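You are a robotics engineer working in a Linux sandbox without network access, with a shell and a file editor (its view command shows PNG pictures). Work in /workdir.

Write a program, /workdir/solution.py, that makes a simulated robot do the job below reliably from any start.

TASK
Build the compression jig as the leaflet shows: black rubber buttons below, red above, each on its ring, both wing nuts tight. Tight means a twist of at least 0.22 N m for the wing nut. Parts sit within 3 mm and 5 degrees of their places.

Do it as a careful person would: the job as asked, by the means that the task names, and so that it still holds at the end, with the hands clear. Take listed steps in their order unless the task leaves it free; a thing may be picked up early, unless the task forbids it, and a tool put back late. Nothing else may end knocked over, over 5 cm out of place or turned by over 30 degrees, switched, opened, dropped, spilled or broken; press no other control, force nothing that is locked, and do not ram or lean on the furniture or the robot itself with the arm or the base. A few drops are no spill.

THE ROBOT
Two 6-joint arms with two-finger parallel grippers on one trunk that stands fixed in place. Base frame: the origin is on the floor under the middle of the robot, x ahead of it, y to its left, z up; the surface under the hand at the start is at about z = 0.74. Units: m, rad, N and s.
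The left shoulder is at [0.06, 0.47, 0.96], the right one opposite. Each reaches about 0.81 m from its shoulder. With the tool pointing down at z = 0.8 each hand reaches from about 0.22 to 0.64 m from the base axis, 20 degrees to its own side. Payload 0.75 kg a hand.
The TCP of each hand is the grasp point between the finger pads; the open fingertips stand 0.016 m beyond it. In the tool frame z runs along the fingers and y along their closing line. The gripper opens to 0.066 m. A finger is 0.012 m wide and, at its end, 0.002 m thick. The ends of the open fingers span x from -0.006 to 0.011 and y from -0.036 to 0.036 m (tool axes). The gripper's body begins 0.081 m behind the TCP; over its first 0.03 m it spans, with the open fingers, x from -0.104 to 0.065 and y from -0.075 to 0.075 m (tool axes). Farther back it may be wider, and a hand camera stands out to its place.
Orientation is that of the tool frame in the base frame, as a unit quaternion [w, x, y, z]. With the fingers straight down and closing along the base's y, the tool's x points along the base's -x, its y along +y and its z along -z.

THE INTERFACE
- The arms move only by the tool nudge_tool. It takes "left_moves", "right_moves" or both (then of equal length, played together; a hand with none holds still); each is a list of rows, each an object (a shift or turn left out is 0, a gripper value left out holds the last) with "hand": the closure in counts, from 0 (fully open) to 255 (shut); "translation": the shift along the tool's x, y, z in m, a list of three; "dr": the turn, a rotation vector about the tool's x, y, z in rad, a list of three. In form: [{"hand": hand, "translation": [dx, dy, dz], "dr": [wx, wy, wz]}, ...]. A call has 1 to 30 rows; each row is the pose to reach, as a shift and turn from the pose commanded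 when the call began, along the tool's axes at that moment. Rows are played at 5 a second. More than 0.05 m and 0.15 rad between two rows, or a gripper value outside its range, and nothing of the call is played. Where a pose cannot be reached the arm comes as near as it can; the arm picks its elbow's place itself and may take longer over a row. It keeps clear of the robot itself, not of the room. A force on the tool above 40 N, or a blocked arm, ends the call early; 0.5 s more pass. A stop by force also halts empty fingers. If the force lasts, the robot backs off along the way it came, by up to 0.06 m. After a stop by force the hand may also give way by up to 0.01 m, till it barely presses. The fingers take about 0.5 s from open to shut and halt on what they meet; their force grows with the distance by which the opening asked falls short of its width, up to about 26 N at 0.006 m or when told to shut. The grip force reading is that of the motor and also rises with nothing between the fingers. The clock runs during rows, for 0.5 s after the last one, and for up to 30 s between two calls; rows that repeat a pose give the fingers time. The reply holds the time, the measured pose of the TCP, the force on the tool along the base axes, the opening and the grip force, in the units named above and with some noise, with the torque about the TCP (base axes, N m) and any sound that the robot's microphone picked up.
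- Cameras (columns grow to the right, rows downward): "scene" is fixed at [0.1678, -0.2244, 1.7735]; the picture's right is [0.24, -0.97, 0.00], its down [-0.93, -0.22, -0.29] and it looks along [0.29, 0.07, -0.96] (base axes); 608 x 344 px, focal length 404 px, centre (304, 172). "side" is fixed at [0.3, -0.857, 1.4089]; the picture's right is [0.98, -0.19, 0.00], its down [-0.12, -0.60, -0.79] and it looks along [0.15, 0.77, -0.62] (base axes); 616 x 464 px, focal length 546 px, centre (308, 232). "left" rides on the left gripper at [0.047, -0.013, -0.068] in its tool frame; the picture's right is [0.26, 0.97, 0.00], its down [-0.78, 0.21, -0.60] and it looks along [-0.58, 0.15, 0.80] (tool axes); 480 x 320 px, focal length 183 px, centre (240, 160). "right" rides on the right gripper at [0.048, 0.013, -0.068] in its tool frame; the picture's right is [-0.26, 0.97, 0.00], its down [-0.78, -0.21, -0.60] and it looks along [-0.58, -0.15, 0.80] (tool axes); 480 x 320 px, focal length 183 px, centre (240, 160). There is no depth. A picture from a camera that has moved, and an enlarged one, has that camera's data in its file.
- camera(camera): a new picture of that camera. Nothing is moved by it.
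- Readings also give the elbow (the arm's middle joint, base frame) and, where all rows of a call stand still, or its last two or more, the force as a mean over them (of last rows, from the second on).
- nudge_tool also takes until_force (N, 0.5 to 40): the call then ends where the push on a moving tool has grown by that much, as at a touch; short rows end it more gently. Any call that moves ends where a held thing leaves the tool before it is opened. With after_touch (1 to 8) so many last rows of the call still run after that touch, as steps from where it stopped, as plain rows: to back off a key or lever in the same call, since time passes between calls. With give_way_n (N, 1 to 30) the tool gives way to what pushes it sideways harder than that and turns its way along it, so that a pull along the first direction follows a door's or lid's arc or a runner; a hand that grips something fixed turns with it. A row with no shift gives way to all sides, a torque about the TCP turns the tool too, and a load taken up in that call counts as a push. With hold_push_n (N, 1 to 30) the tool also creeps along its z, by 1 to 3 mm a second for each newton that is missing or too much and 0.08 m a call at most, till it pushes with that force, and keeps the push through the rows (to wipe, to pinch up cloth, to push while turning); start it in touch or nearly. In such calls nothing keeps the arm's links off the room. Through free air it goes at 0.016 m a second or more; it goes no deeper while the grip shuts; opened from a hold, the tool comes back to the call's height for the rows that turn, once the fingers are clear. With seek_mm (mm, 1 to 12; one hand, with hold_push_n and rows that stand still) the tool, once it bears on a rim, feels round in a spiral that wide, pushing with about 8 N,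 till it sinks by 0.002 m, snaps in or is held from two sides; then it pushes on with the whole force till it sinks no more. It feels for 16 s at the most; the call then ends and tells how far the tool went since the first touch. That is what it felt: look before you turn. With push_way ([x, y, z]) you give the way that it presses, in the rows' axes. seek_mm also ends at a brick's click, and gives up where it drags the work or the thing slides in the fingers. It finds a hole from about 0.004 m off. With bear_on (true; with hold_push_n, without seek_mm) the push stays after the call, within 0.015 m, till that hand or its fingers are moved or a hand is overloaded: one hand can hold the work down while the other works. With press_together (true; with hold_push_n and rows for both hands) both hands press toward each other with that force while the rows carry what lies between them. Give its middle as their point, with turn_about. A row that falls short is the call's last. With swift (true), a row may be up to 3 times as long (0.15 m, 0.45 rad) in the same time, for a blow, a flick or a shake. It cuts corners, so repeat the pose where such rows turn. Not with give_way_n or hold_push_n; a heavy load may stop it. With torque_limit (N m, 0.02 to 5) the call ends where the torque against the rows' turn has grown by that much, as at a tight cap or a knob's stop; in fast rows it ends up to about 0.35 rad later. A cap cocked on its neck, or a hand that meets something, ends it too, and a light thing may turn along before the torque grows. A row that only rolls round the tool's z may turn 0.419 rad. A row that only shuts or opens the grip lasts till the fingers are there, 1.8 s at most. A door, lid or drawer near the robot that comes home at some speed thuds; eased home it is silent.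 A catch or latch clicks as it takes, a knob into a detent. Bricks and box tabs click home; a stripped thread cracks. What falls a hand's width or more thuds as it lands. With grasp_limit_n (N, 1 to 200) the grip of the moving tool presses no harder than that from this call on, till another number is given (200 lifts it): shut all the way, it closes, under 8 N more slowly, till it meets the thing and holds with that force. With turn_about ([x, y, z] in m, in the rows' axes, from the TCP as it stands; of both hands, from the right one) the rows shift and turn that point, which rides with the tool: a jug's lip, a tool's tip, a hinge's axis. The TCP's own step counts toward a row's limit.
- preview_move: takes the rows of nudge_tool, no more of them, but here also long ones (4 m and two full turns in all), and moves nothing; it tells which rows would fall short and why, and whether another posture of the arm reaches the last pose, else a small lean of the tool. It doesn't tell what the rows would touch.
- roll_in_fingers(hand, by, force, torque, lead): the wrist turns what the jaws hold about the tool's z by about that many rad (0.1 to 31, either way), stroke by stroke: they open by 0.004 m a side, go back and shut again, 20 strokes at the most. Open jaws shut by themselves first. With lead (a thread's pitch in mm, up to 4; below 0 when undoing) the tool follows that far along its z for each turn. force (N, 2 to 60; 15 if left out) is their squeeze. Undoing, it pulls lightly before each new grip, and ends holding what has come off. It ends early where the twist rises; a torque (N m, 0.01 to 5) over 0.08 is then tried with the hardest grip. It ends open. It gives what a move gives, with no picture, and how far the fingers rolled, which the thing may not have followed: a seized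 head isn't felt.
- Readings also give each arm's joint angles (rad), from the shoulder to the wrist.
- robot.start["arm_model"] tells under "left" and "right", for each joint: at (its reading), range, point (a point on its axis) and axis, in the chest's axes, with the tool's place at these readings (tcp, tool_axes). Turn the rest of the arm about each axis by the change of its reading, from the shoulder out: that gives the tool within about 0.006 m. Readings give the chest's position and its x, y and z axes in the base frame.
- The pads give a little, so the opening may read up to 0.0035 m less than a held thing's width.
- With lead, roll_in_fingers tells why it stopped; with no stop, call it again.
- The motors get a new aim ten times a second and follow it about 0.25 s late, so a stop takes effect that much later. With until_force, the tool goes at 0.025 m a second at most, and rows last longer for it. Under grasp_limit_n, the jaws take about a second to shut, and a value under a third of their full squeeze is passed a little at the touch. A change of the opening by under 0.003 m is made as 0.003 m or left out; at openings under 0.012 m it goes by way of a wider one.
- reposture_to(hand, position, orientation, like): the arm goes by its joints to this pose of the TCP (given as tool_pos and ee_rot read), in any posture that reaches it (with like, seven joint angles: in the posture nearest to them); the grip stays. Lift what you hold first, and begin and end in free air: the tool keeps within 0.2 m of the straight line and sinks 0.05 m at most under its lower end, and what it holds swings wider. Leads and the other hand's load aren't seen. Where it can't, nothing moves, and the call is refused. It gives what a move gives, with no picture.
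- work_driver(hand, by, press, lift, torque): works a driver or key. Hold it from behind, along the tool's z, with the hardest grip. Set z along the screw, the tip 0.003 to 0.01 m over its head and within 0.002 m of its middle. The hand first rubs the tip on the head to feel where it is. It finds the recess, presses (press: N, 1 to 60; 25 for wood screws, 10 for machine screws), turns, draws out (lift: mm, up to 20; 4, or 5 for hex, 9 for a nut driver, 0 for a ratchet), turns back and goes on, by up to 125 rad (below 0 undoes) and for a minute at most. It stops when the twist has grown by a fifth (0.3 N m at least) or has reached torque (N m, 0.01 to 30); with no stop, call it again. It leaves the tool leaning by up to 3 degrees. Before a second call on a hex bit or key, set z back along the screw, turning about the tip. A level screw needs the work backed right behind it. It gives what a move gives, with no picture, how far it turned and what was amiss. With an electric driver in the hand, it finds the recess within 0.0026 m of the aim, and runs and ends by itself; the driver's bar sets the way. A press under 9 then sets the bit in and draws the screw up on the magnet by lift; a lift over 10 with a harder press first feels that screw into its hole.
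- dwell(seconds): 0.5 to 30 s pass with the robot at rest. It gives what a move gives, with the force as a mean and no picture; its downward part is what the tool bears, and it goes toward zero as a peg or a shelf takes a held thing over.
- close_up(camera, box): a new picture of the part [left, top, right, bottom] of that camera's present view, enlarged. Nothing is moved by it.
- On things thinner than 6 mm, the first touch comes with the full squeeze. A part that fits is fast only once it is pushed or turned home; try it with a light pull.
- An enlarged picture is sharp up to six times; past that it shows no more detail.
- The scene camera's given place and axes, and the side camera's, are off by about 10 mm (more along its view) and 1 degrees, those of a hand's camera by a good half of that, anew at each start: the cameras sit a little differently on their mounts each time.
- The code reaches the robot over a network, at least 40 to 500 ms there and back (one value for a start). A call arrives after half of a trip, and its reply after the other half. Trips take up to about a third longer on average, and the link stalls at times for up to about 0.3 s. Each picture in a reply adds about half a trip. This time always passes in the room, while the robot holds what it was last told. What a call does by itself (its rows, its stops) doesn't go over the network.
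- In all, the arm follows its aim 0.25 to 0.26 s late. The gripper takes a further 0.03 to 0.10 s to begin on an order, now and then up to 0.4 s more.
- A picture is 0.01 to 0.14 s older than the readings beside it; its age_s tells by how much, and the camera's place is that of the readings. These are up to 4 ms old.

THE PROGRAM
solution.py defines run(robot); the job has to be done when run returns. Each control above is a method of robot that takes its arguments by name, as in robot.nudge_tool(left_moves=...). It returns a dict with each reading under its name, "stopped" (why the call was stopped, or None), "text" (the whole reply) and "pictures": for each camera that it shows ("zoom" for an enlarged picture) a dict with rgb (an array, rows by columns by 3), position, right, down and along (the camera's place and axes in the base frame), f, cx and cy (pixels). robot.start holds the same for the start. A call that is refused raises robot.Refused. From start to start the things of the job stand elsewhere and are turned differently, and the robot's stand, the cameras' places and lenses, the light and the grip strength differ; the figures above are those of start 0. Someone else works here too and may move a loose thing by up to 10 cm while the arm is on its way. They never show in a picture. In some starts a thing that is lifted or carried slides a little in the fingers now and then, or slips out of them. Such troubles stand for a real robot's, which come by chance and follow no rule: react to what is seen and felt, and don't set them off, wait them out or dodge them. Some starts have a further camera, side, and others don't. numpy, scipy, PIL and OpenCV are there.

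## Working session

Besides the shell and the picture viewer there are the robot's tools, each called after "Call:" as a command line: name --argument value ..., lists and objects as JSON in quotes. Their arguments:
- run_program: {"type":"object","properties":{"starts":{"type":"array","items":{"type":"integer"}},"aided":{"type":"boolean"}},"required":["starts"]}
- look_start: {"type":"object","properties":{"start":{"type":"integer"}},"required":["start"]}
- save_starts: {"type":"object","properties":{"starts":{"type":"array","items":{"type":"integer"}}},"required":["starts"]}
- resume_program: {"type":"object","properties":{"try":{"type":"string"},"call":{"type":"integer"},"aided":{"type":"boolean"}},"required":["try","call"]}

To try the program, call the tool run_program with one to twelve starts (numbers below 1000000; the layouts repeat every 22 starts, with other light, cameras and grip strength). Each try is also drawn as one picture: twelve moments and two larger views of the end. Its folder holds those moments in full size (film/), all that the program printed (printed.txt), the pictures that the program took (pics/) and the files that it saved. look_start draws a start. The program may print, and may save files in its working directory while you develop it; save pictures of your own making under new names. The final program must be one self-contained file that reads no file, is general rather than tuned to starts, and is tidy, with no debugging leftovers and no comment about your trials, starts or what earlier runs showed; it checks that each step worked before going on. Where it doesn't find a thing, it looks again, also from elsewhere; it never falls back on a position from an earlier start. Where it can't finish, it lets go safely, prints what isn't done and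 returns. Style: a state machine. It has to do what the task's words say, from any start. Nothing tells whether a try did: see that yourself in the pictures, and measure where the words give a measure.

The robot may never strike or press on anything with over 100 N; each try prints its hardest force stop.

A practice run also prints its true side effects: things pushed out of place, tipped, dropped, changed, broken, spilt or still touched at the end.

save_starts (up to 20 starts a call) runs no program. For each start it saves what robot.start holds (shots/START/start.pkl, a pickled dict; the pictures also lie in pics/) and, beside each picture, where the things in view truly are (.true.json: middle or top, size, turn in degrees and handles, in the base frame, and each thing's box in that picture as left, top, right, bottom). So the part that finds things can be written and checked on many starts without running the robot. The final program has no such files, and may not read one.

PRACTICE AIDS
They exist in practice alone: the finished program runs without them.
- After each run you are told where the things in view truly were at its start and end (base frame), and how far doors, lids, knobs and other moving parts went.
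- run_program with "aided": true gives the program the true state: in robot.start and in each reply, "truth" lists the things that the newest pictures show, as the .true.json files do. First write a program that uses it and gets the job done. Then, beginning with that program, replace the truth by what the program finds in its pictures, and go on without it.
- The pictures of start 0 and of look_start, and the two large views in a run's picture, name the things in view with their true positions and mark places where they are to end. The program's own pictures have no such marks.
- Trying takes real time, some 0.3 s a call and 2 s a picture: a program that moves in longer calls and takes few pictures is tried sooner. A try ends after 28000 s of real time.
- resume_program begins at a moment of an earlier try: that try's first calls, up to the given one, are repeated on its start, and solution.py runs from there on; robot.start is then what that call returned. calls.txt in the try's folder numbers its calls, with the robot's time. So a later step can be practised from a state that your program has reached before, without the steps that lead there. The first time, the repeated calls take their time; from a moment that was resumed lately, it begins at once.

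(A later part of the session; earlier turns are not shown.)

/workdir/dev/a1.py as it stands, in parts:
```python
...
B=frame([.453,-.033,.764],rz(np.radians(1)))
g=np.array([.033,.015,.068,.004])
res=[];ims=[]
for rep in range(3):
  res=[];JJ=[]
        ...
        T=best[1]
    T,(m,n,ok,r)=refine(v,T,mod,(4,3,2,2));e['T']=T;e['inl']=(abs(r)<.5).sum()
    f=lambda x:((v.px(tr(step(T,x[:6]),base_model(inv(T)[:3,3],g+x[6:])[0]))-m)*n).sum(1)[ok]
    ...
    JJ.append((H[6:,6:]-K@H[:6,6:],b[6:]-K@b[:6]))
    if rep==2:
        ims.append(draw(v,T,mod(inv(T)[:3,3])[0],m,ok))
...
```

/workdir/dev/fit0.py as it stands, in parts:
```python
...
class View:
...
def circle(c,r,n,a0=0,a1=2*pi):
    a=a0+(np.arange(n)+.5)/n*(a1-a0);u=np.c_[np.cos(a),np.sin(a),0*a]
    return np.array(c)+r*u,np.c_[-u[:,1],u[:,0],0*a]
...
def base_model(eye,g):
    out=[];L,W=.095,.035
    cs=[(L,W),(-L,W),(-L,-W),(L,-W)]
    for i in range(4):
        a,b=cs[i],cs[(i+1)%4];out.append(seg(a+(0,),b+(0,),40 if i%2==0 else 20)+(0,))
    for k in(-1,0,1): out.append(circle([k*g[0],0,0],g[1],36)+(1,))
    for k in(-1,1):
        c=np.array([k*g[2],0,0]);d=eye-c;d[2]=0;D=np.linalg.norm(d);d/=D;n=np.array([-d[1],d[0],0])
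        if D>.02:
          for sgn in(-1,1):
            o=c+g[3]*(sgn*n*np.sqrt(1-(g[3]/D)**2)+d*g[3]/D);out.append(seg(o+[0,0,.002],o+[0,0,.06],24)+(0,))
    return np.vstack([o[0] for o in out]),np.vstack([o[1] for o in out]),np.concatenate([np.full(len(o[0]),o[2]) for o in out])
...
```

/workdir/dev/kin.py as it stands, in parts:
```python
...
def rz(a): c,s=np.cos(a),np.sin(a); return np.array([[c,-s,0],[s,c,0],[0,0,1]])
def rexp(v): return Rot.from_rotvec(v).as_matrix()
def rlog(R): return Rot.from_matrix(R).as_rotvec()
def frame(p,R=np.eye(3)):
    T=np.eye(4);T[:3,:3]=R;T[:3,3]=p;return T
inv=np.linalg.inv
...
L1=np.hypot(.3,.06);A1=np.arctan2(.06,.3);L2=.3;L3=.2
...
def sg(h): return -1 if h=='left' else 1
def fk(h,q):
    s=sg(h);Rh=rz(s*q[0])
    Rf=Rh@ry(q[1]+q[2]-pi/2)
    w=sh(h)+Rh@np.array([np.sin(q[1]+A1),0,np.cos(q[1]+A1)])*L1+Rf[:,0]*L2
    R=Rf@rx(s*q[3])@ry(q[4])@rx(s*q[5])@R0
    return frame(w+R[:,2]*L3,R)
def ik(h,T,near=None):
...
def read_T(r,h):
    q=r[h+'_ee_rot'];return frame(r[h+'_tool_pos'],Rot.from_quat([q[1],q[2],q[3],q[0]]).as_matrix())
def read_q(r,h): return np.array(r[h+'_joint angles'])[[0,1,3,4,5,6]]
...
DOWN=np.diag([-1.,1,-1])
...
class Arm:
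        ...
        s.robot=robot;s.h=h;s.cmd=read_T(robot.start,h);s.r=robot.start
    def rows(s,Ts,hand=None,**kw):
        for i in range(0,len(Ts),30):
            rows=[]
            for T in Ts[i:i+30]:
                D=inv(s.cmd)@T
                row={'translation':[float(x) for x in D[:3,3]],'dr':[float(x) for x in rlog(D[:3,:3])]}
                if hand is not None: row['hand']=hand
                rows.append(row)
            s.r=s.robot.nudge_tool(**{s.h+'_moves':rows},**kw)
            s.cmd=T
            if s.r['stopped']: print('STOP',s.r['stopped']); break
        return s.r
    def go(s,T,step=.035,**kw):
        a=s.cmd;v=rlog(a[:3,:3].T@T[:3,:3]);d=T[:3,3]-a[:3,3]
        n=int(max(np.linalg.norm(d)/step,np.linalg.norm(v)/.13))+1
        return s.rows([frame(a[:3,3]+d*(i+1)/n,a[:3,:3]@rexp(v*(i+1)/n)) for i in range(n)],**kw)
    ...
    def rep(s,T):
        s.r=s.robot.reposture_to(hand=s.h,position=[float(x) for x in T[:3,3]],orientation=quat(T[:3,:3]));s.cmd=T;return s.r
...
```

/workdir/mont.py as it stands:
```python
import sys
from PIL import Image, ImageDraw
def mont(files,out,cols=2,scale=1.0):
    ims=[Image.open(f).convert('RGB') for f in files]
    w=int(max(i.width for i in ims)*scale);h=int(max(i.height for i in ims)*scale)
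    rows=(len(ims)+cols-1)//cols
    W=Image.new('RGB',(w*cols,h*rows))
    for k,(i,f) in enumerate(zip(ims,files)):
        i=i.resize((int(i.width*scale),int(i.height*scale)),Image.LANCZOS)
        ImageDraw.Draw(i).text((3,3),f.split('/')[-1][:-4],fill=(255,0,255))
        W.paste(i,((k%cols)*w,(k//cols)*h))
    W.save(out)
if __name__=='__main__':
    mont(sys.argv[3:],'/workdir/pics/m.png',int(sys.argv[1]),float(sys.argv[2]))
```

```bash
cd /workdir/dev; sed -i 's/g=np.array(\[.033,.015,.068,.004\])/g=np.array([.036,.016,.070,.0038])/; s/for rep in range(3)/for rep in range(6)/; s/if rep==2:/if rep==5:/' a1.py; time python3 a1.py | cut -c1-150
```

```text
[36.2153284  15.81934272 70.27969346  3.82595901]Traceback (most recent call last):
  File "/workdir/dev/a1.py", line 22, in <module>
    r=f(np.zeros(10));J=np.array([(f(x*1e-6)-r)/1e-6 for x in np.eye(10)]).T;w=1/(1+(r/.5)**2)
  File "/workdir/dev/a1.py", line 21, in <lambda>
    f=lambda x:((v.px(tr(step(T,x[:6]),base_model(inv(T)[:3,3],g+x[6:])[0]))-m)*n).sum(1)[ok]
                 ~~~~~~~~~~~~~~~~~~~~~~~~~~~~~~~~~~~~~~~~~~~~~~~~~~~~~~~~~~~^~
ValueError: operands could not be broadcast together with shapes (276,2) (324,2) 

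real	0m20.969s
user	0m21.368s
sys	0m2.484s
```

View /workdir/pics/m.png

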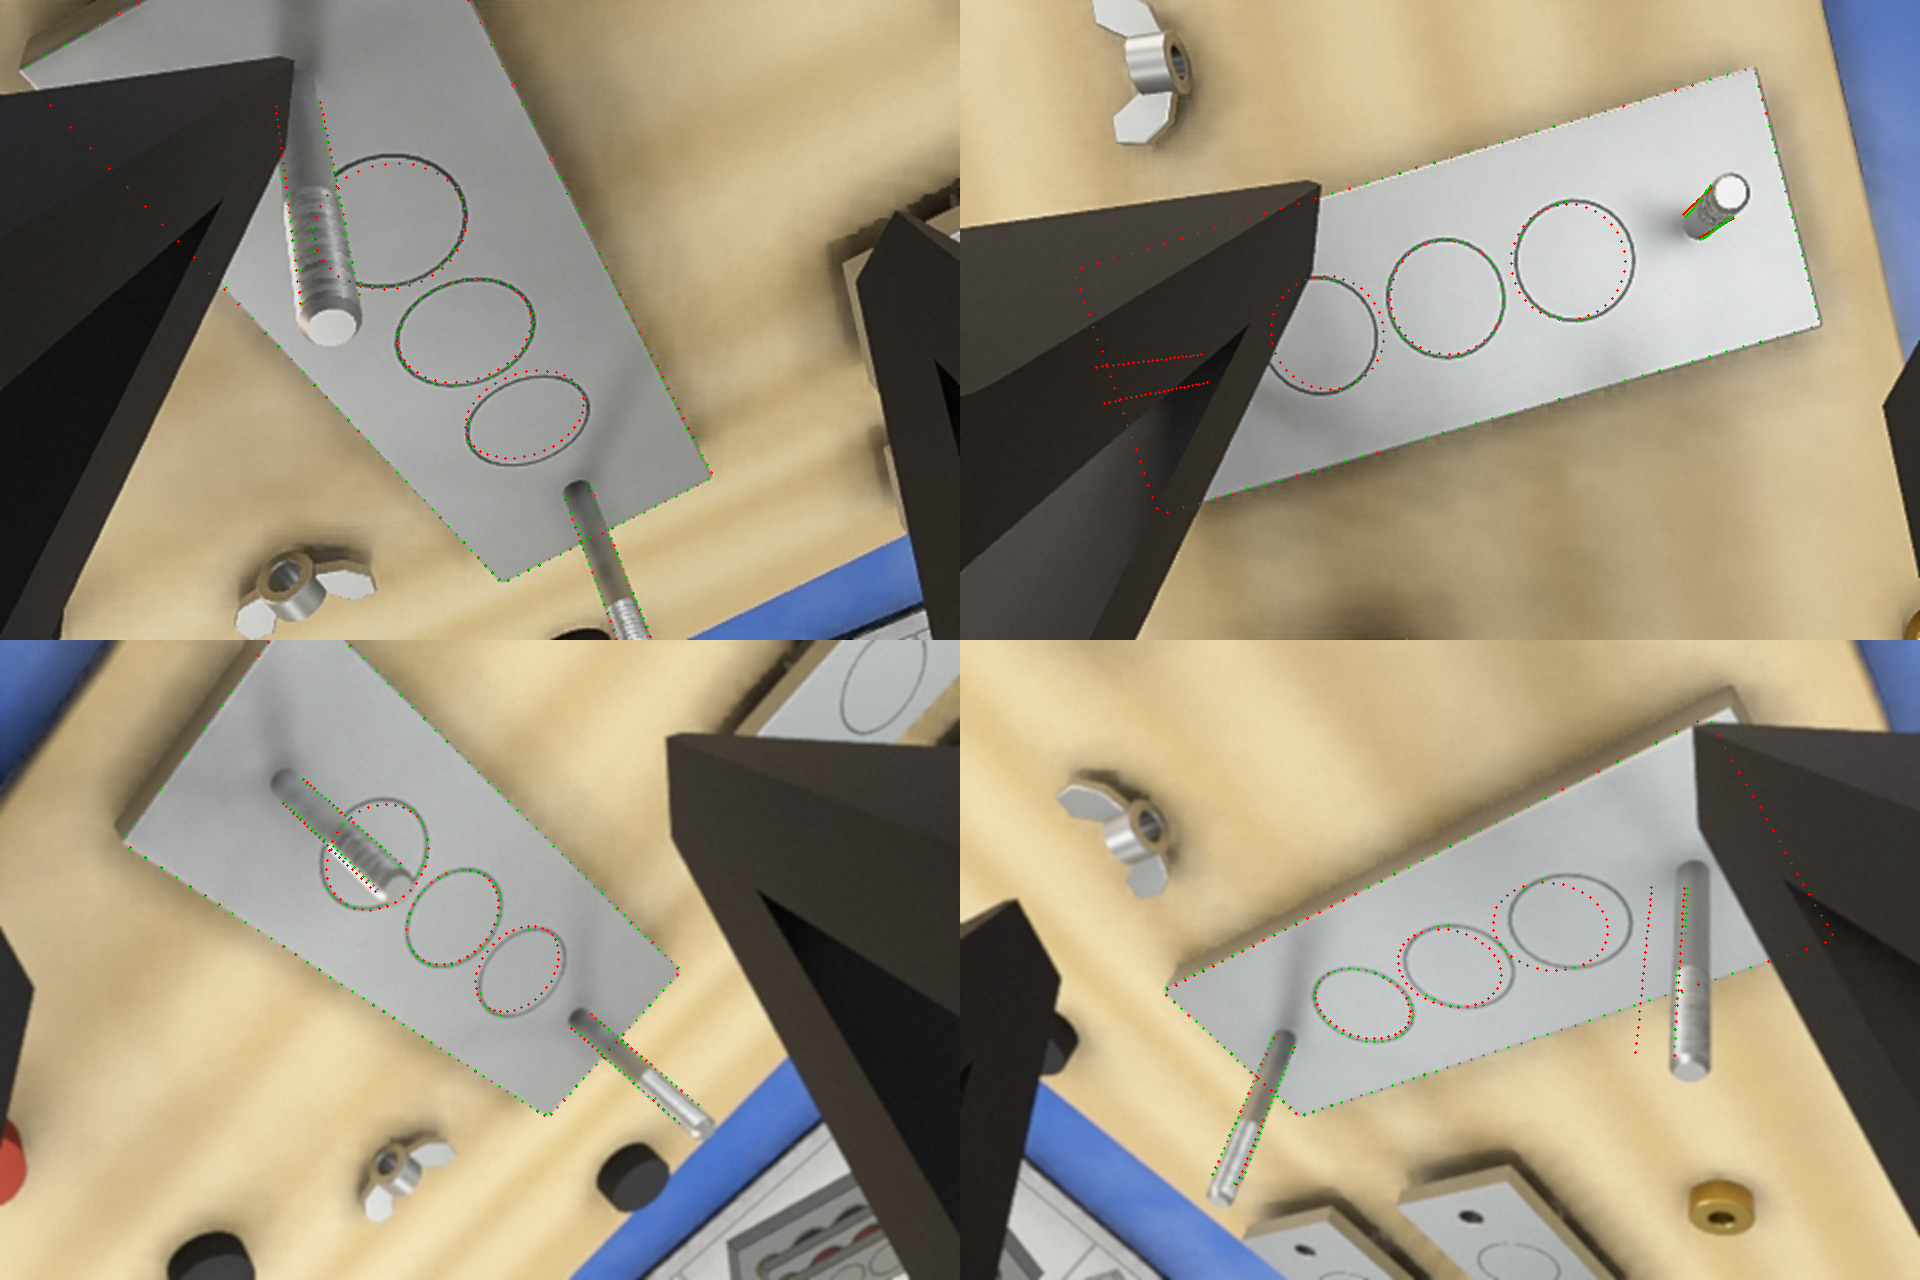

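```bash
cd /workdir/dev; sed -i 's/if D>.02:/if D>.005:/' fit0.py; sed -i 's/g=np.array(\[.036,.016,.070,.0038\])/g=np.array([.0362,.0158,.0703,.0039])/' a1.py; sed -i 's/T,(m,n,ok,r)=refine(v,T,mod,(4,3,2,2))/T,(m,n,ok,r)=refine(v,T,mod,(6,4,3,2,2))/' a1.py; time python3 a1.py | cut -c1-150
```

```text
[36.26865308 15.75427434 70.41677309  3.87397283]
[36.28482518 15.74604482 70.4720553   3.86274885]
[36.29050462 15.74594074 70.49917836  3.85787716]
[36.29304369 15.74657523 70.51195978  3.85555687]
[36.29443117 15.74715358 70.51867981  3.8544042 ]
l 231 0.16 dcam [-4.5  0.2  7. ] dtcp [-5.   2.3  6.4] rot [ 2.2  0.4 -0.3] [ 1.08  1.03  0.6  -0.24  1.61  0.44]
l 215 0.15 dcam [ 4.4 -1.6  5.3] dtcp [3.8 1.2 5.5] rot [ 2.   0.5 -1.8] [0.8  0.68 1.08 0.49 1.09 1.69]
l 226 0.13 dcam [-4.6  3.1  4.5] dtcp [-4.7  4.7  3.5] rot [ 2.4 -0.2 -0.5] [ 1.11  0.45  1.5  -0.33  1.06  0.41]
l 292 0.2 dcam [-0.1  8.3  4.1] dtcp [-1.7 11.3  1.3] rot [ 2.8  0.7 -0.8] [ 0.77  0.44  1.5  -0.03  0.69 -1.72]
l 234 0.25 dcam [-1.4 -2.1  6.2] dtcp [-1.6 -0.2  6.5] rot [ 2.4  0.2 -0.4] [ 1.2   0.87  0.71 -0.25  1.61  1.02]
l 249 0.14 dcam [ 2.2 -1.9  6.7] dtcp [1.6 0.5 6.6] rot [ 2.1  0.5 -1.5] [0.8  0.87 0.73 0.42 1.47 1.13]
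l 253 0.15 dcam [-4.3 -0.3  6.5] dtcp [-4.3  1.5  6.6] rot [ 2.1  0.1 -0.2] [ 1.25  0.84  0.79 -0.34  1.66  0.76]
l 270 0.12 dcam [-3.1  0.9  6.1] dtcp [-3.6  2.6  5.5] rot [ 1.9  0.2 -1.1] [0.89 0.65 1.   0.16 1.48 0.52]
l 278 0.21 dcam [-0.5  8.6  4. ] dtcp [-2.7 11.3  1.4] rot [ 2.5  0.9 -1.2] [ 0.68  0.46  1.49  0.13  0.75 -1.8 ]
l 245 0.1 dcam [-6.5  2.6  6.2] dtcp [-6.7  4.7  5.3] rot [ 2.  -0.  -0.5] [ 0.92  0.66  0.91 -0.03  1.62 -0.03]
l 309 0.16 dcam [0.8 7.1 7.1] dtcp [-0.3 10.9  4.6] rot [ 3.1  0.6 -0.4] [ 0.84  0.51  1.29 -0.2   0.96 -1.62]
l 223 0.23 dcam [ 2.2 -2.   5.3] dtcp [2.  0.3 5.7] rot [ 2.2  0.5 -1.3] [0.91 0.88 0.78 0.2  1.3  1.44]
l 242 0.15 dcam [ 4.4 -0.1  4.7] dtcp [3.9 3.2 4.7] rot [ 2.1  0.3 -1.6] [0.66 1.06 0.36 0.68 1.67 1.48]
l 219 0.17 dcam [-4.9  3.6  3. ] dtcp [-5.8  4.5  1.6] rot [ 1.9  0.3 -1. ] [ 0.94  0.44  1.59 -0.02  0.84  0.26]
l 289 0.11 dcam [ 0.5 -0.7  7.8] dtcp [-0.3  1.1  7.4] rot [ 2.1  0.6 -1.4] [0.89 0.64 1.01 0.26 1.4  0.9 ]
l 241 0.16 dcam [-5.1  5.2  6.3] dtcp [-5.4  7.6  4.8] rot [ 2.2  0.1 -0.3] [ 1.    0.66  1.09 -0.27  1.34 -0.33]
l 166 0.09 dcam [-0.8  2.7  6.7] dtcp [-1.8  3.9  6.1] rot [ 1.3  0.4 -1.4] [0.76 1.04 0.56 0.39 1.63 0.52]
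l 282 0.16 dcam [-0.9  7.3  7.8] dtcp [-1.7 10.9  5.2] rot [ 3.   0.5 -0.3] [ 0.91  0.66  1.17 -0.27  1.06 -1.2 ]
l 236 0.13 dcam [-6.3  3.1  7.2] dtcp [-6.5  5.7  6.2] rot [ 2.1  0.1 -0. ] [ 1.01  0.94  0.57 -0.25  1.74 -0.26]
l 282 0.14 dcam [-2.9  5.1  9. ] dtcp [-3.6  8.8  6.9] rot [ 2.9  0.5 -0.1] [ 0.96  0.76  0.91 -0.3   1.41 -0.91]
l 275 0.21 dcam [0.8 9.1 5. ] dtcp [-0.6 12.3  3. ] rot [ 2.5  0.7 -0.7] [ 0.81  0.76  1.02 -0.04  1.09 -1.65]
l 271 0.22 dcam [-1.6  8.2  7. ] dtcp [-3.8 10.8  4.4] rot [ 2.5  0.9 -1.2] [ 0.7   0.66  1.15  0.13  1.14 -1.31]
r 189 0.35 dcam [ 2.   6.3 -1.2] dtcp [-1.6  0.2 -5.5] rot [-3.9 -0.8  4.5] [ 0.51  1.03  0.59  0.3   1.63 -1.62]
r 228 0.19 dcam [ 4.3  1.3 -1.2] dtcp [-0.2 -1.1 -4.7] rot [-3.7 -1.5  5.8] [ 0.55  0.51  1.44  0.31  1.14 -0.96]
r 204 0.19 dcam [-4.6  3.6 -7.2] dtcp [ 1.  -2.2 -4.3] rot [-5.5 -2.9  4.9] [ 0.95  0.48  1.58 -0.14  0.53  2.61]
r 261 0.17 dcam [-0.  -1.9 -6.6] dtcp [ 6.9 -4.3 -0.1] rot [-5.3 -3.9  4.1] [ 1.09  0.7   1.08 -0.2   1.19  1.96]
r 160 0.22 dcam [ 3.  -0.5 -3.4] dtcp [ 3.5 -3.  -4.3] rot [-3.5 -2.4  4.7] [ 0.69  0.76  0.98  0.23  1.54 -0.16]
r 216 0.23 dcam [ -5.8   2.  -11.5] dtcp [ -2.   -4.9 -11.3] rot [-4.4 -2.2  5.9] [0.67 0.5  1.42 0.63 0.92 1.74]
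r 213 0.25 dcam [ 5.9 -2.8 -2.3] dtcp [ 7.9 -2.3 -0.5] rot [-3.6 -3.   4.9] [ 0.95  0.58  1.26 -0.14  1.3   0.28]
r 196 0.29 dcam [ 2.3 -4.3 -6.6] dtcp [ 5.3 -4.6 -4.6] rot [-3.9 -3.   5.4] [0.82 0.51 1.4  0.21 1.11 0.64]
r 244 0.17 dcam [-1.  -3.  -7.4] dtcp [ 4.7 -4.1 -2.9] rot [-4.7 -3.8  5.1] [ 1.04  0.3   1.71 -0.03  0.71  1.7 ]
r 191 0.38 dcam [ 5.7  1.5 -1.3] dtcp [ 5.2  1.8 -1.5] rot [-4.2 -3.2  5. ] [ 0.92  0.3   1.73 -0.21  0.93 -0.06]
r 224 0.22 dcam [ 3.9 -2.1 -6.3] dtcp [ 5.5 -0.7 -4.1] rot [-4.1 -3.6  5.5] [ 0.91  0.4   1.64 -0.01  0.88  0.46]
r 270 0.14 dcam [-1.4 -1.3 -5.7] dtcp [ 5.9 -4.6  0.6] rot [-5.2 -4.2  3.8] [ 1.16  0.59  1.2  -0.3   1.06  2.4 ]
r 238 0.2 dcam [ 4.  -1.3 -0.4] dtcp [ 8.3 -0.8  4.9] rot [-4.5 -3.3  4.1] [ 1.12  0.78  1.   -0.28  1.46  1.05]
r 278 0.25 dcam [-0.7  1.9 -1.9] dtcp [-0.9 -4.9 -4.1] rot [-4.1 -0.8  2.8] [ 0.73  0.89  0.52 -0.06  1.54 -2.2 ]
r 222 0.27 dcam [3.8 6.2 4.1] dtcp [2.5 0.6 0.6] rot [-4.8 -1.9  4.8] [ 0.83  0.41  1.47 -0.31  1.   -1.28]
r 234 0.27 dcam [3.8 2.  1.6] dtcp [6.3 0.6 3.1] rot [-3.7 -2.8  3.5] [ 1.05  0.7   0.99 -0.34  1.64 -0.03]
r 275 0.14 dcam [-0.3 -2.3 -7.2] dtcp [ 6.5 -5.6 -1. ] rot [-5.  -3.9  3.4] [ 1.1   0.74  0.86 -0.14  1.4   2.  ]
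r 176 0.35 dcam [-0.6 -2.8 -9.7] dtcp [ 0.1 -2.1 -8.9] rot [-3.4 -3.1  5.7] [0.7  0.34 1.72 0.44 0.9  0.17]
r 241 0.19 dcam [ 2.3 -1.8 -2.4] dtcp [ 7.1 -2.9  3.4] rot [-4.3 -3.4  2.8] [ 1.18  0.92  0.58 -0.21  1.78  1.27]
r 235 0.23 dcam [ 0.3 -3.1 -8. ] dtcp [ 4.9 -5.2 -5.5] rot [-4.3 -3.   5.2] [0.83 0.57 1.29 0.25 1.18 0.99]
r 161 0.25 dcam [ 3.8 -2.9 -7.1] dtcp [ 2.6 -4.3 -8.2] rot [-2.7 -1.9  5.5] [ 0.58  0.67  1.2   0.45  1.41 -0.15]
r 200 0.23 dcam [4.4 2.6 0.7] dtcp [ 1.9 -0.7 -2.4] rot [-4.1 -1.9  5.3] [ 0.68  0.61  1.26  0.12  1.24 -0.79]
[36.29521344 15.74748742 70.52177422  3.85388547]
real	0m25.846s
user	0m26.301s
sys	0m2.517s
```

```bash
cd /workdir/dev; cat > a2.py <<'E'
from fit0 import *
from scipy.optimize import least_squares
log=pickle.load(open('/workdir/dev/log5.pkl','rb'))
np.set_printoptions(precision=2,suppress=True,linewidth=160)
def grav(h,q):
    def U(q):
        s=sg(h);T=fk(h,q);w=T[:3,3]-T[:3,2]*L3;e=np.cos(q[1]+A1)*L1+.96
        return 9.81*(.8*(.96+.7*(e-.96))+.32*(e+.35*(w[2]-e))+.41*(e+.8*(w[2]-e))+.12*(w[2]+.045*T[2,2])+.6*(T@[-.01,0,-.11,1])[2])
    return np.array([-(U(q+e*1e-5)-U(q))/1e-5 for e in np.eye(6)])
for h in('left','right'):
    L=[e for e in log if e['h']==h]
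    # nominal mount
    M=[inv(fk(h,read_q(e['r'],h)))@View(e['zoom']).T for e in L]
    print('mount',np.mean([m[:3,3] for m in M],0)*1e3,np.std([m[:3,3] for m in M],0)*1e3, np.degrees(np.std([rlog(M[0][:3,:3].T@m[:3,:3]) for m in M],0)))
    print('fk vs tool',np.std([(fk(h,read_q(e['r'],h))[:3,3]-e['r'][h+'_tool_pos'])*1e3 for e in L],0),np.mean([(fk(h,read_q(e['r'],h))[:3,3]-e['r'][h+'_tool_pos'])*1e3 for e in L],0))
    M0=frame(np.mean([m[:3,3] for m in M],0),Rot.from_matrix([m[:3,:3] for m in M]).mean().as_matrix())
    print(M0*1000)
    Q=[ik(h,View(e['zoom']).T@inv(M0)) for e in L];G=[grav(h,q) for q in Q]
    D=[q-ik(h,e['cmd']) for q,e in zip(Q,L)]
    if h=='right':
      for q,g,d in zip(Q,G,D): print(q,g,d*1e3)
    def res(x,mode):
        B=frame([.453+x[0]*.001,-.033+x[1]*.001,.764],rz(np.radians(1+x[2])));out=[]
        for e,q,g in zip(L,Q,G):
            qq=q+np.r_[x[3:8],0]*.01
            if mode>0: qq=qq+np.r_[0,x[14:19]]*.01*g
            if mode>1: qq=qq+np.r_[0,0,0,x[19:22]]*.01*np.tanh(g/.03)
            C=fk(h,qq)@frame(x[8:11]*.001,rexp(x[11:14]*.01))@M0
            P=inv(C)@B;out+=list((P[:3,3]-e['T'][:3,3])*1e3)+list(np.degrees(rlog(P[:3,:3]@e['T'][:3,:3].T))*3)
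        return np.r_[out,x[:3]*2,x[3:]*.05]
    for mode in range(3):
        s=least_squares(res,np.zeros(22),args=(mode,),loss='soft_l1');r=s.fun[:6*len(L)].reshape(-1,6)
        print(h,mode,'rms',r.std(0)/[1,1,1,3,3,3],'\n  B',s.x[:3],'off',s.x[3:8],'mount',s.x[8:14],'comp',s.x[14:19],s.x[19:])
E
python3 a2.py
```

```text
mount [ 47.91 -12.59 -68.96] [0.39 0.46 0.31] [0.06 0.06 0.07]
fk vs tool [0.29 0.32 0.37] [ 0.06 -0.32 -0.54]
[[ 258.75 -775.18 -576.32   47.91]
 [ 965.95  207.89  154.05  -12.59]
 [   0.4  -596.56  802.57  -68.96]
 [   0.      0.      0.   1000.  ]]
left 0 rms [0.39 0.53 0.47 0.25 0.25 0.13] 
  B [-0.6   1.23  0.21] off [-0.15  1.24 -1.61 -1.94  3.98] mount [ 3.55 -5.44 -8.19  0.33  0.09  1.03] comp [0. 0. 0. 0. 0.] [0. 0. 0.]
left 1 rms [0.35 0.38 0.41 0.25 0.25 0.14] 
  B [-0.32  0.41  0.18] off [-0.14  2.06 -0.66 -1.85  4.13] mount [ 3.47 -5.47 -7.84  0.21  0.11  1.03] comp [-0.06 -0.47  0.06  1.69  6.87] [0. 0. 0.]
left 2 rms [0.4  0.32 0.41 0.26 0.24 0.15] 
  B [-0.31  0.4   0.17] off [-0.15  2.13 -0.22 -1.85  4.15] mount [ 3.47 -5.49 -7.83  0.21  0.09  1.05] comp [-0.07 -0.61  0.54  1.16 -1.88] [-0.09  0.11  0.4 ]
mount [ 47.16  12.82 -67.71] [0.46 0.54 0.48] [0.08 0.08 0.06]
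fk vs tool [0.3  0.32 0.34] [ 0.16  0.4  -0.55]
[[-255.55 -775.77 -576.95   47.16]
 [ 966.79 -205.35 -152.12   12.82]
 [  -0.46 -596.67  802.49  -67.71]
 [   0.      0.      0.   1000.  ]]
[ 0.51  1.04  0.56  0.3   1.64 -1.62] [-0.    9.05  3.35 -0.23 -0.06  0.01] [ -0.    50.31 -19.79  -3.39  10.6    6.44]
[ 0.54  0.51  1.44  0.31  1.15 -0.96] [-0.    7.17  3.24 -0.19  0.05  0.01] [-4.35 11.94 -2.84 -3.17  2.3   3.83]
[ 0.95  0.48  1.57 -0.13  0.53  2.61] [-0.    7.08  3.3   0.07  0.26  0.02] [-3.61 11.32 -3.85  6.46  6.66 -8.66]
[ 1.09  0.7   1.07 -0.19  1.19  1.95] [-0.    8.15  3.43  0.16  0.08  0.01] [-5.3  14.45 -1.62  8.98 -0.46 -5.75]
[ 0.69  0.76  0.97  0.23  1.54 -0.16] [-0.    8.3   3.35 -0.14 -0.02  0.01] [ 2.27 18.06 -9.15 -3.51  6.64  2.49]
[0.67 0.5  1.42 0.63 0.93 1.75] [-0.    7.26  3.39 -0.22  0.1   0.01] [  8.03  37.16  -4.18 -10.59   5.82   3.21]
[ 0.95  0.58  1.26 -0.14  1.3   0.28] [-0.    7.59  3.34  0.09  0.05 -0.01] [-4.75 14.08 -6.21  3.83  1.75 -5.77]
[0.82 0.51 1.4  0.21 1.11 0.64] [-0.    7.28  3.33 -0.07  0.11  0.01] [ 5.33 11.7   0.45 -4.82 -0.94  4.28]
[ 1.04  0.3   1.71 -0.02  0.71  1.7 ] [-0.    6.2   3.34  0.06  0.24  0.02] [ -7.24  32.1   -0.19  13.25   1.42 -14.67]
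[ 0.92  0.3   1.73 -0.21  0.93 -0.07] [-0.    6.1   3.25  0.08  0.16 -0.01] [ 4.01 10.3   2.06  2.14 -2.94 -0.71]
[ 0.91  0.4   1.64 -0.01  0.88  0.46] [-0.    6.63  3.21  0.03  0.17  0.  ] [ 3.17 14.86 -2.07  0.84 -0.55 -5.51]
[ 1.16  0.59  1.2  -0.3   1.07  2.4 ] [-0.    7.74  3.47  0.19  0.11  0.02] [ -7.5   13.01  13.21  12.02  -2.62 -16.47]
[ 1.12  0.78  0.99 -0.28  1.46  1.05] [-0.    8.34  3.33  0.2  -0.03 -0.01] [ 3.12 14.7  -3.8   3.39  0.32 -9.17]
[ 0.73  0.9   0.49 -0.06  1.56 -2.2 ] [-0.    8.8   3.43 -0.01  0.07 -0.01] [ 2.69 27.68 -7.72  1.65 11.58 -1.24]
[ 0.83  0.41  1.47 -0.3   1.01 -1.29] [-0.    6.87  3.41  0.09  0.15 -0.02] [ -6.42  35.79  -4.19  11.64   4.3  -15.78]
[ 1.05  0.7   0.98 -0.34  1.64 -0.04] [-0.    8.08  3.34  0.19 -0.05 -0.02] [-4.2  15.99  9.11  5.42 -3.13 -8.85]
[ 1.11  0.75  0.85 -0.14  1.41  1.99] [-0.    8.36  3.47  0.13  0.06  0.01] [-7.   20.91  0.54  2.86 10.74 -9.29]
[0.7  0.34 1.72 0.44 0.9  0.17] [-0.    6.29  3.18 -0.15  0.13  0.02] [ 2.45 13.94 -5.32 -5.    3.02  3.86]
[ 1.17  0.92  0.57 -0.21  1.79  1.27] [-0.    8.77  3.34  0.17 -0.06 -0.01] [-1.05 18.41  8.74 10.43 -3.68 -4.06]
[0.83 0.57 1.29 0.25 1.18 0.99] [-0.    7.56  3.37 -0.08  0.09  0.01] [ 1.76 33.2  -6.94 -2.03  6.28  3.91]
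[ 0.58  0.67  1.19  0.45  1.42 -0.15] [-0.    7.87  3.26 -0.24 -0.04  0.03] [ 1.28 10.03 -0.67 -2.96  4.79  5.82]
[ 0.67  0.61  1.26  0.12  1.25 -0.79] [-0.    7.69  3.33 -0.1   0.06  0.  ] [-6.66 11.89 -1.22  2.04  6.47 -4.7 ]
right 0 rms [0.57 0.51 0.76 0.27 0.26 0.13] 
  B [-1.02 -1.6  -0.15] off [ 1.77  1.24 -1.39 -7.83  3.25] mount [-3.74  0.35  0.12  0.44 -1.22 -4.58] comp [0. 0. 0. 0. 0.] [0. 0. 0.]
right 1 rms [0.53 0.3  0.78 0.32 0.23 0.15] 
  B [-0.32 -0.34 -0.12] off [ 1.77  3.01 -1.58 -7.77  3.28] mount [-3.53  0.41 -1.42  0.48 -1.22 -4.63] comp [-0.13 -0.18 -1.43 -0.02 -3.35] [0. 0. 0.]
right 2 rms [0.52 0.31 0.78 0.32 0.22 0.15] 
  B [-0.33 -0.35 -0.12] off [ 1.77  3.03 -1.77 -7.78  3.25] mount [-3.53  0.41 -1.45  0.48 -1.22 -4.62] comp [-0.13 -0.12 -1.21  0.18  0.92] [-0.04 -0.03 -0.18]
```

```bash
cd /workdir
cat > dev/e2.py <<'E'
def run(robot):
    log=[];pics=[];rng=np.random.default_rng(1)
    A={h:Arm(robot,h) for h in('left','right')}
    P={'right':frame([.43,-.27,.87],DOWN),'left':frame([.40,.25,.87],DOWN)}
    for h in A:
        a=A[h];a.rep(frame(P[h][:3,3]+[0,0,.05],DOWN));a.go(P[h])
        for c in (0,60,110,150,190):
            r=a.rows([a.cmd],hand=c);r=robot.dwell(seconds=.5)
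            p=[robot.camera(camera=h)['pictures'][h],robot.close_up(camera=h,box=[140,80,350,220])['pictures']['zoom']]
            pics.append((h,c,r,p))
        a.rows([a.cmd],hand=0)
    h='right';a=A[h];a.go(frame([.42,-.2,.9],DOWN));a.go(frame([.42,-.12,.9],DOWN))
    q0=ik(h,a.cmd)
    def play(tag,dqs):
        r=a.rows([fk(h,q0+d) for d in dqs]);log.append((tag,q0+dqs[-1],r))
    one=np.array([1,1,1,1,1,1.])
    x=0
    for s in [1]*12+[-1]*24+[1]*20:
        x+=s*.003;play('ramp',[one*x])
    for k in range(3): log.append(('dwell',q0+one*x,robot.dwell(seconds=3)))
    for k in range(12):
        s=1 if k%4<2 else -1;t=rng.uniform(-.003,.003,6)
        play('back',[t-s*.04*one,t-s*.04*one]);play('app%d'%s,[t,t+s*.01*one,t+s*.02*one,t+s*.02*one])
    amp=np.array([.008,.016,.012,.012,.008,.012])
    for k in range(16):
        t=rng.uniform(-.003,.003,6)
        play('dith',[t+amp*m for m in (1.6,-1.4,1.2,-1,.8,-.6,.4,0)] if k<8 else [t+amp*m for m in (1.5,1.5,-1.25,-1.25,1,1,-.75,-.75,.5,.5,0)])
    pickle.dump((log,pics),open('log.pkl','wb'))
    # push the base
    a.go(frame([.40,-.10,.9],DOWN),hand=255);a.go(frame([.40,-.10,.787],DOWN),step=.02)
    for y in np.arange(-.09,-.04,.01):
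        r=a.go(frame([.40,y,.787],DOWN),step=.005);print(r['right_tool_pos'],r['right_wrist_force'],r['stopped'])
    a.go(frame([.40,-.10,.9],DOWN))
E
cat dev/kin.py dev/e2.py > solution.py
```

```text
(no output)
```

Call:
run_program --starts '[5]' --aided true

```text
start 5: the program crashed; ended at 127 s after 108 calls; force stops 0; side effects: none; picture: runs/006_start5/film.png
truly, at the start (base frame, m): compression jig base middle [0.453, -0.033, 0.79], turned 1.0 degrees; brass spacer middle [0.343, 0.097, 0.757], turned -71.0 degrees; brass spacer middle [0.432, 0.251, 0.757], turned -111.0 degrees; black rubber button middle [0.479, -0.179, 0.758], turned -113.0 degrees; black rubber button middle [0.624, -0.068, 0.758], turned -144.0 degrees; black rubber button middle [0.356, -0.243, 0.758], turned -164.0 degrees; pressure plate middle [0.515, 0.14, 0.766], turned -90.0 degrees; brass spacer middle [0.436, 0.108, 0.757], turned -23.0 degrees; brass spacer middle [0.391, 0.243, 0.757], turned 17.0 degrees; red rubber button middle [0.382, -0.17, 0.758], turned -105.0 degrees; red rubber button middle [0.548, -0.449, 0.753], turned -72.0 degrees; red rubber button middle [0.368, -0.376, 0.758], turned 100.0 degrees; pressure plate middle [0.6, 0.14, 0.766], turned -90.0 degrees; thick washer middle [0.58, -0.25, 0.762], turned -90.0 degrees; thick washer middle [0.58, -0.31, 0.762], turned -90.0 degrees; wing nut middle [0.515, -0.114, 0.76], turned 82.0 degrees
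truly, at the end (base frame, m): compression jig base middle [0.453, -0.033, 0.79], turned 1.0 degrees; brass spacer middle [0.343, 0.097, 0.757], turned -71.0 degrees; brass spacer middle [0.432, 0.251, 0.757], turned -111.0 degrees; black rubber button middle [0.479, -0.179, 0.758], turned -113.0 degrees; black rubber button middle [0.624, -0.068, 0.758], turned -144.0 degrees; black rubber button middle [0.356, -0.243, 0.758], turned -164.0 degrees; pressure plate middle [0.515, 0.14, 0.766], turned -90.0 degrees; brass spacer middle [0.436, 0.108, 0.757], turned -23.0 degrees; brass spacer middle [0.391, 0.243, 0.757], turned 17.0 degrees; red rubber button middle [0.382, -0.17, 0.758], turned -105.0 degrees; red rubber button middle [0.548, -0.449, 0.753], turned -72.0 degrees; red rubber button middle [0.368, -0.376, 0.758], turned 100.0 degrees; pressure plate middle [0.6, 0.14, 0.766], turned -90.0 degrees; thick washer middle [0.58, -0.25, 0.762], turned -90.0 degrees; thick washer middle [0.58, -0.31, 0.762], turned -90.0 degrees; wing nut middle [0.515, -0.114, 0.76], turned 82.0 degrees
Traceback (most recent call last):
  File "solution.py", line 95, in run
    play('back',[t-s*.04*one,t-s*.04*one]);play('app%d'%s,[t,t+s*.01*one,t+s*.02*one,t+s*.02*one])
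    ~~~~^^^^^^^^^^^^^^^^^^^^^^^^^^^^^^^^^^
  File "solution.py", line 87, in play
    r=a.rows([fk(h,q0+d) for d in dqs]);log.append((tag,q0+dqs[-1],r))
  File "solution.py", line 50, in rows
    s.r=s.robot.nudge_tool(**{s.h+'_moves':rows},**kw)
        ~~~~~~~~~~~~~~~~~~^^^^^^^^^^^^^^^^^^^^^^^^^^^^
Refused: row 1 steps farther than a row can; nothing moved
```

```bash
cd /workdir/dev; cat > a3.py <<'E'
from kin import *
import matplotlib; matplotlib.use('Agg'); import matplotlib.pyplot as plt
log,pics=pickle.load(open('/workdir/runs/006_start5/log.pkl','rb'))
Q=np.array([ik('right',read_T(r,'right')) for t,c,r in log]);C=np.array([c for t,c,r in log]);Qr=np.array([read_q(r,'right') for t,c,r in log])
f,ax=plt.subplots(3,2,figsize=(14,9))
for j in range(6):
    a=ax[j%3,j//3];a.plot((C[:,j]-C[0,j])*1e3,'k.-',lw=.5);a.plot((Q[:,j]-C[0,j])*1e3,'r.-',lw=.5);a.plot((Q[:,j]-C[:,j])*1e3,'b.');a.grid();a.set_title(str(j))
plt.tight_layout();plt.savefig('/workdir/pics/m.png',dpi=100)
for tag in('app1','app-1'):
    i=[k for k,l in enumerate(log) if l[0]==tag];print(tag,np.round((Q-C)[i].mean(0)*1e3,1),np.round((Q-C)[i].std(0)*1e3,2))
i=[k for k,l in enumerate(log) if l[0]=='dith']
for ii in(i[1:8],i[9:]): print('dith',np.round((Q-C)[ii].mean(0)*1e3,1),np.round((Q-C)[ii].std(0)*1e3,2))
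E
python3 a3.py
```

```text
Traceback (most recent call last):
  File "/workdir/dev/a3.py", line 2, in <module>
    import matplotlib; matplotlib.use('Agg'); import matplotlib.pyplot as plt
    ^^^^^^^^^^^^^^^^^
ModuleNotFoundError: No module named 'matplotlib'
```

```bash
cd /workdir; python3 - <<'E'
s=open('dev/kin.py').read()
s=s.replace("""    def rows(s,Ts,hand=None,**kw):
""","""    def rows(s,Ts0,hand=None,**kw):
        Ts=[];a=s.cmd
        for T in Ts0:
            v=rlog(a[:3,:3].T@T[:3,:3]);d=T[:3,3]-a[:3,3];n=int(max(np.linalg.norm(d)/.048,np.linalg.norm(v)/.145))+1
            Ts+=[frame(a[:3,3]+d*(i+1)/n,a[:3,:3]@rexp(v*(i+1)/n)) for i in range(n)];a=T
""")
s=s.replace("""            rows=[]
            for T in Ts[i:i+30]:""","""            rows=[]
            for T in Ts[i:i+30]:""")
open('dev/kin.py','w').write(s)
E
cat > dev/plot.py <<'E'
import cv2,numpy as np
def plot(series,w=700,h=280,title=''):
    im=np.full((h,w,3),255,np.uint8);lo=min(np.nanmin(s) for s in series);hi=max(np.nanmax(s) for s in series);hi+=1e-9
    n=max(len(s) for s in series);Y=lambda y:int(h-8-(y-lo)/(hi-lo)*(h-16));X=lambda i:int(35+i*(w-40)/max(n-1,1))
    st=10**np.floor(np.log10((hi-lo)/3));st*=(1 if (hi-lo)/st<10 else 2 if (hi-lo)/st<20 else 5)
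    for y in np.arange(np.ceil(lo/st)*st,hi,st):
        cv2.line(im,(30,Y(y)),(w,Y(y)),(220,220,220));cv2.putText(im,'%g'%round(y,4),(0,Y(y)+4),0,.35,(0,0,0))
    for s,c in zip(series,[(0,0,0),(0,0,255),(255,0,0),(0,150,0),(200,0,200),(0,160,200)]):
        p=[(X(i),Y(y)) for i,y in enumerate(s)]
        for a,b in zip(p,p[1:]): cv2.line(im,a,b,c,1,cv2.LINE_AA)
        for a in p: cv2.circle(im,a,1,c,-1)
    cv2.putText(im,title,(40,12),0,.45,(0,0,0));return im
def grid(ims,cols,out='/workdir/pics/m.png',bgr=True):
    h=max(i.shape[0] for i in ims);w=max(i.shape[1] for i in ims);r=(len(ims)+cols-1)//cols
    W=np.zeros((r*h,cols*w,3),np.uint8)
    for k,i in enumerate(ims): W[k//cols*h:k//cols*h+i.shape[0],k%cols*w:k%cols*w+i.shape[1]]=i
    cv2.imwrite(out,W if bgr else W[...,::-1])
E
cat > dev/a3.py <<'E'
from kin import *
from plot import *
log,pics=pickle.load(open('/workdir/runs/007_start5/log.pkl','rb'))
Q=np.array([ik('right',read_T(r,'right')) for t,c,r in log]);C=np.array([c for t,c,r in log]);Qr=np.array([read_q(r,'right') for t,c,r in log])
grid([plot([(C[:,j]-C[0,j])*1e3,(Q[:,j]-C[0,j])*1e3,(Q[:,j]-C[:,j])*1e3],title=str(j)) for j in range(6)],2)
for tag in('app1','app-1'):
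    i=[k for k,l in enumerate(log) if l[0]==tag];print(tag,np.round((Q-C)[i].mean(0)*1e3,1),np.round((Q-C)[i].std(0)*1e3,2))
i=[k for k,l in enumerate(log) if l[0]=='dith']
for ii in(i[1:8],i[9:]): print('dith',np.round((Q-C)[ii].mean(0)*1e3,1),np.round((Q-C)[ii].std(0)*1e3,2))
E
cat dev/kin.py dev/e2.py > solution.py
```

```text
(no output)
```

Call:
run_program --starts '[5]' --aided true

```text
start 5: the program ran to its end; ended at 222 s after 155 calls; force stops 0; side effects: none; picture: runs/007_start5/film.png
truly, at the start (base frame, m): compression jig base middle [0.453, -0.033, 0.79], turned 1.0 degrees; brass spacer middle [0.343, 0.097, 0.757], turned -71.0 degrees; brass spacer middle [0.432, 0.251, 0.757], turned -111.0 degrees; black rubber button middle [0.479, -0.179, 0.758], turned -113.0 degrees; black rubber button middle [0.624, -0.068, 0.758], turned -144.0 degrees; black rubber button middle [0.356, -0.243, 0.758], turned -164.0 degrees; pressure plate middle [0.515, 0.14, 0.766], turned -90.0 degrees; brass spacer middle [0.436, 0.108, 0.757], turned -23.0 degrees; brass spacer middle [0.391, 0.243, 0.757], turned 17.0 degrees; red rubber button middle [0.382, -0.17, 0.758], turned -105.0 degrees; red rubber button middle [0.548, -0.449, 0.753], turned -72.0 degrees; red rubber button middle [0.368, -0.376, 0.758], turned 100.0 degrees; pressure plate middle [0.6, 0.14, 0.766], turned -90.0 degrees; thick washer middle [0.58, -0.25, 0.762], turned -90.0 degrees; thick washer middle [0.58, -0.31, 0.762], turned -90.0 degrees; wing nut middle [0.515, -0.114, 0.76], turned 82.0 degrees
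truly, at the end (base frame, m): compression jig base middle [0.455, -0.029, 0.79], turned -1.0 degrees; brass spacer middle [0.343, 0.097, 0.757], turned -71.0 degrees; brass spacer middle [0.432, 0.251, 0.757], turned -111.0 degrees; black rubber button middle [0.479, -0.179, 0.758], turned -113.0 degrees; black rubber button middle [0.624, -0.068, 0.758], turned -144.0 degrees; black rubber button middle [0.356, -0.243, 0.758], turned -164.0 degrees; pressure plate middle [0.515, 0.14, 0.766], turned -90.0 degrees; brass spacer middle [0.436, 0.108, 0.757], turned -23.0 degrees; brass spacer middle [0.391, 0.243, 0.757], turned 17.0 degrees; red rubber button middle [0.382, -0.17, 0.758], turned -105.0 degrees; red rubber button middle [0.548, -0.449, 0.753], turned -72.0 degrees; red rubber button middle [0.368, -0.376, 0.758], turned 100.0 degrees; pressure plate middle [0.6, 0.14, 0.766], turned -90.0 degrees; thick washer middle [0.58, -0.25, 0.762], turned -90.0 degrees; thick washer middle [0.58, -0.31, 0.762], turned -90.0 degrees; wing nut middle [0.516, -0.111, 0.76], turned 82.0 degrees
[0.3968, -0.0972, 0.7779] [-9.1, -11.1, 3.9] None
[0.397, -0.0877, 0.7779] [-9.4, -11.2, 2.2] None
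[0.3966, -0.0781, 0.7776] [-9.4, -12.1, 2.5] None
[0.3973, -0.0685, 0.7769] [-9.6, -12.6, 3.8] None
[0.3983, -0.063, 0.777] [-12.0, -17.8, 4.9] None
```

```bash
cd /workdir/dev; python3 a3.py
```

```text
app1 [-6.7  8.5  3.4 -0.7 -3.2 -4.3] [1.58 2.45 4.93 2.16 3.27 2.28]
app-1 [ 3.4 34.3 20.3  3.  -0.8  3.8] [2.15 2.16 3.03 1.63 2.12 2.42]
dith [ 1.3 24.2 13.4  1.9 -2.6  1.1] [1.64 1.44 2.56 1.98 1.9  2.26]
dith [ 0.7 21.9  9.4  1.6 -0.5  0.8] [1.57 3.98 5.35 1.3  2.99 3.28]
```

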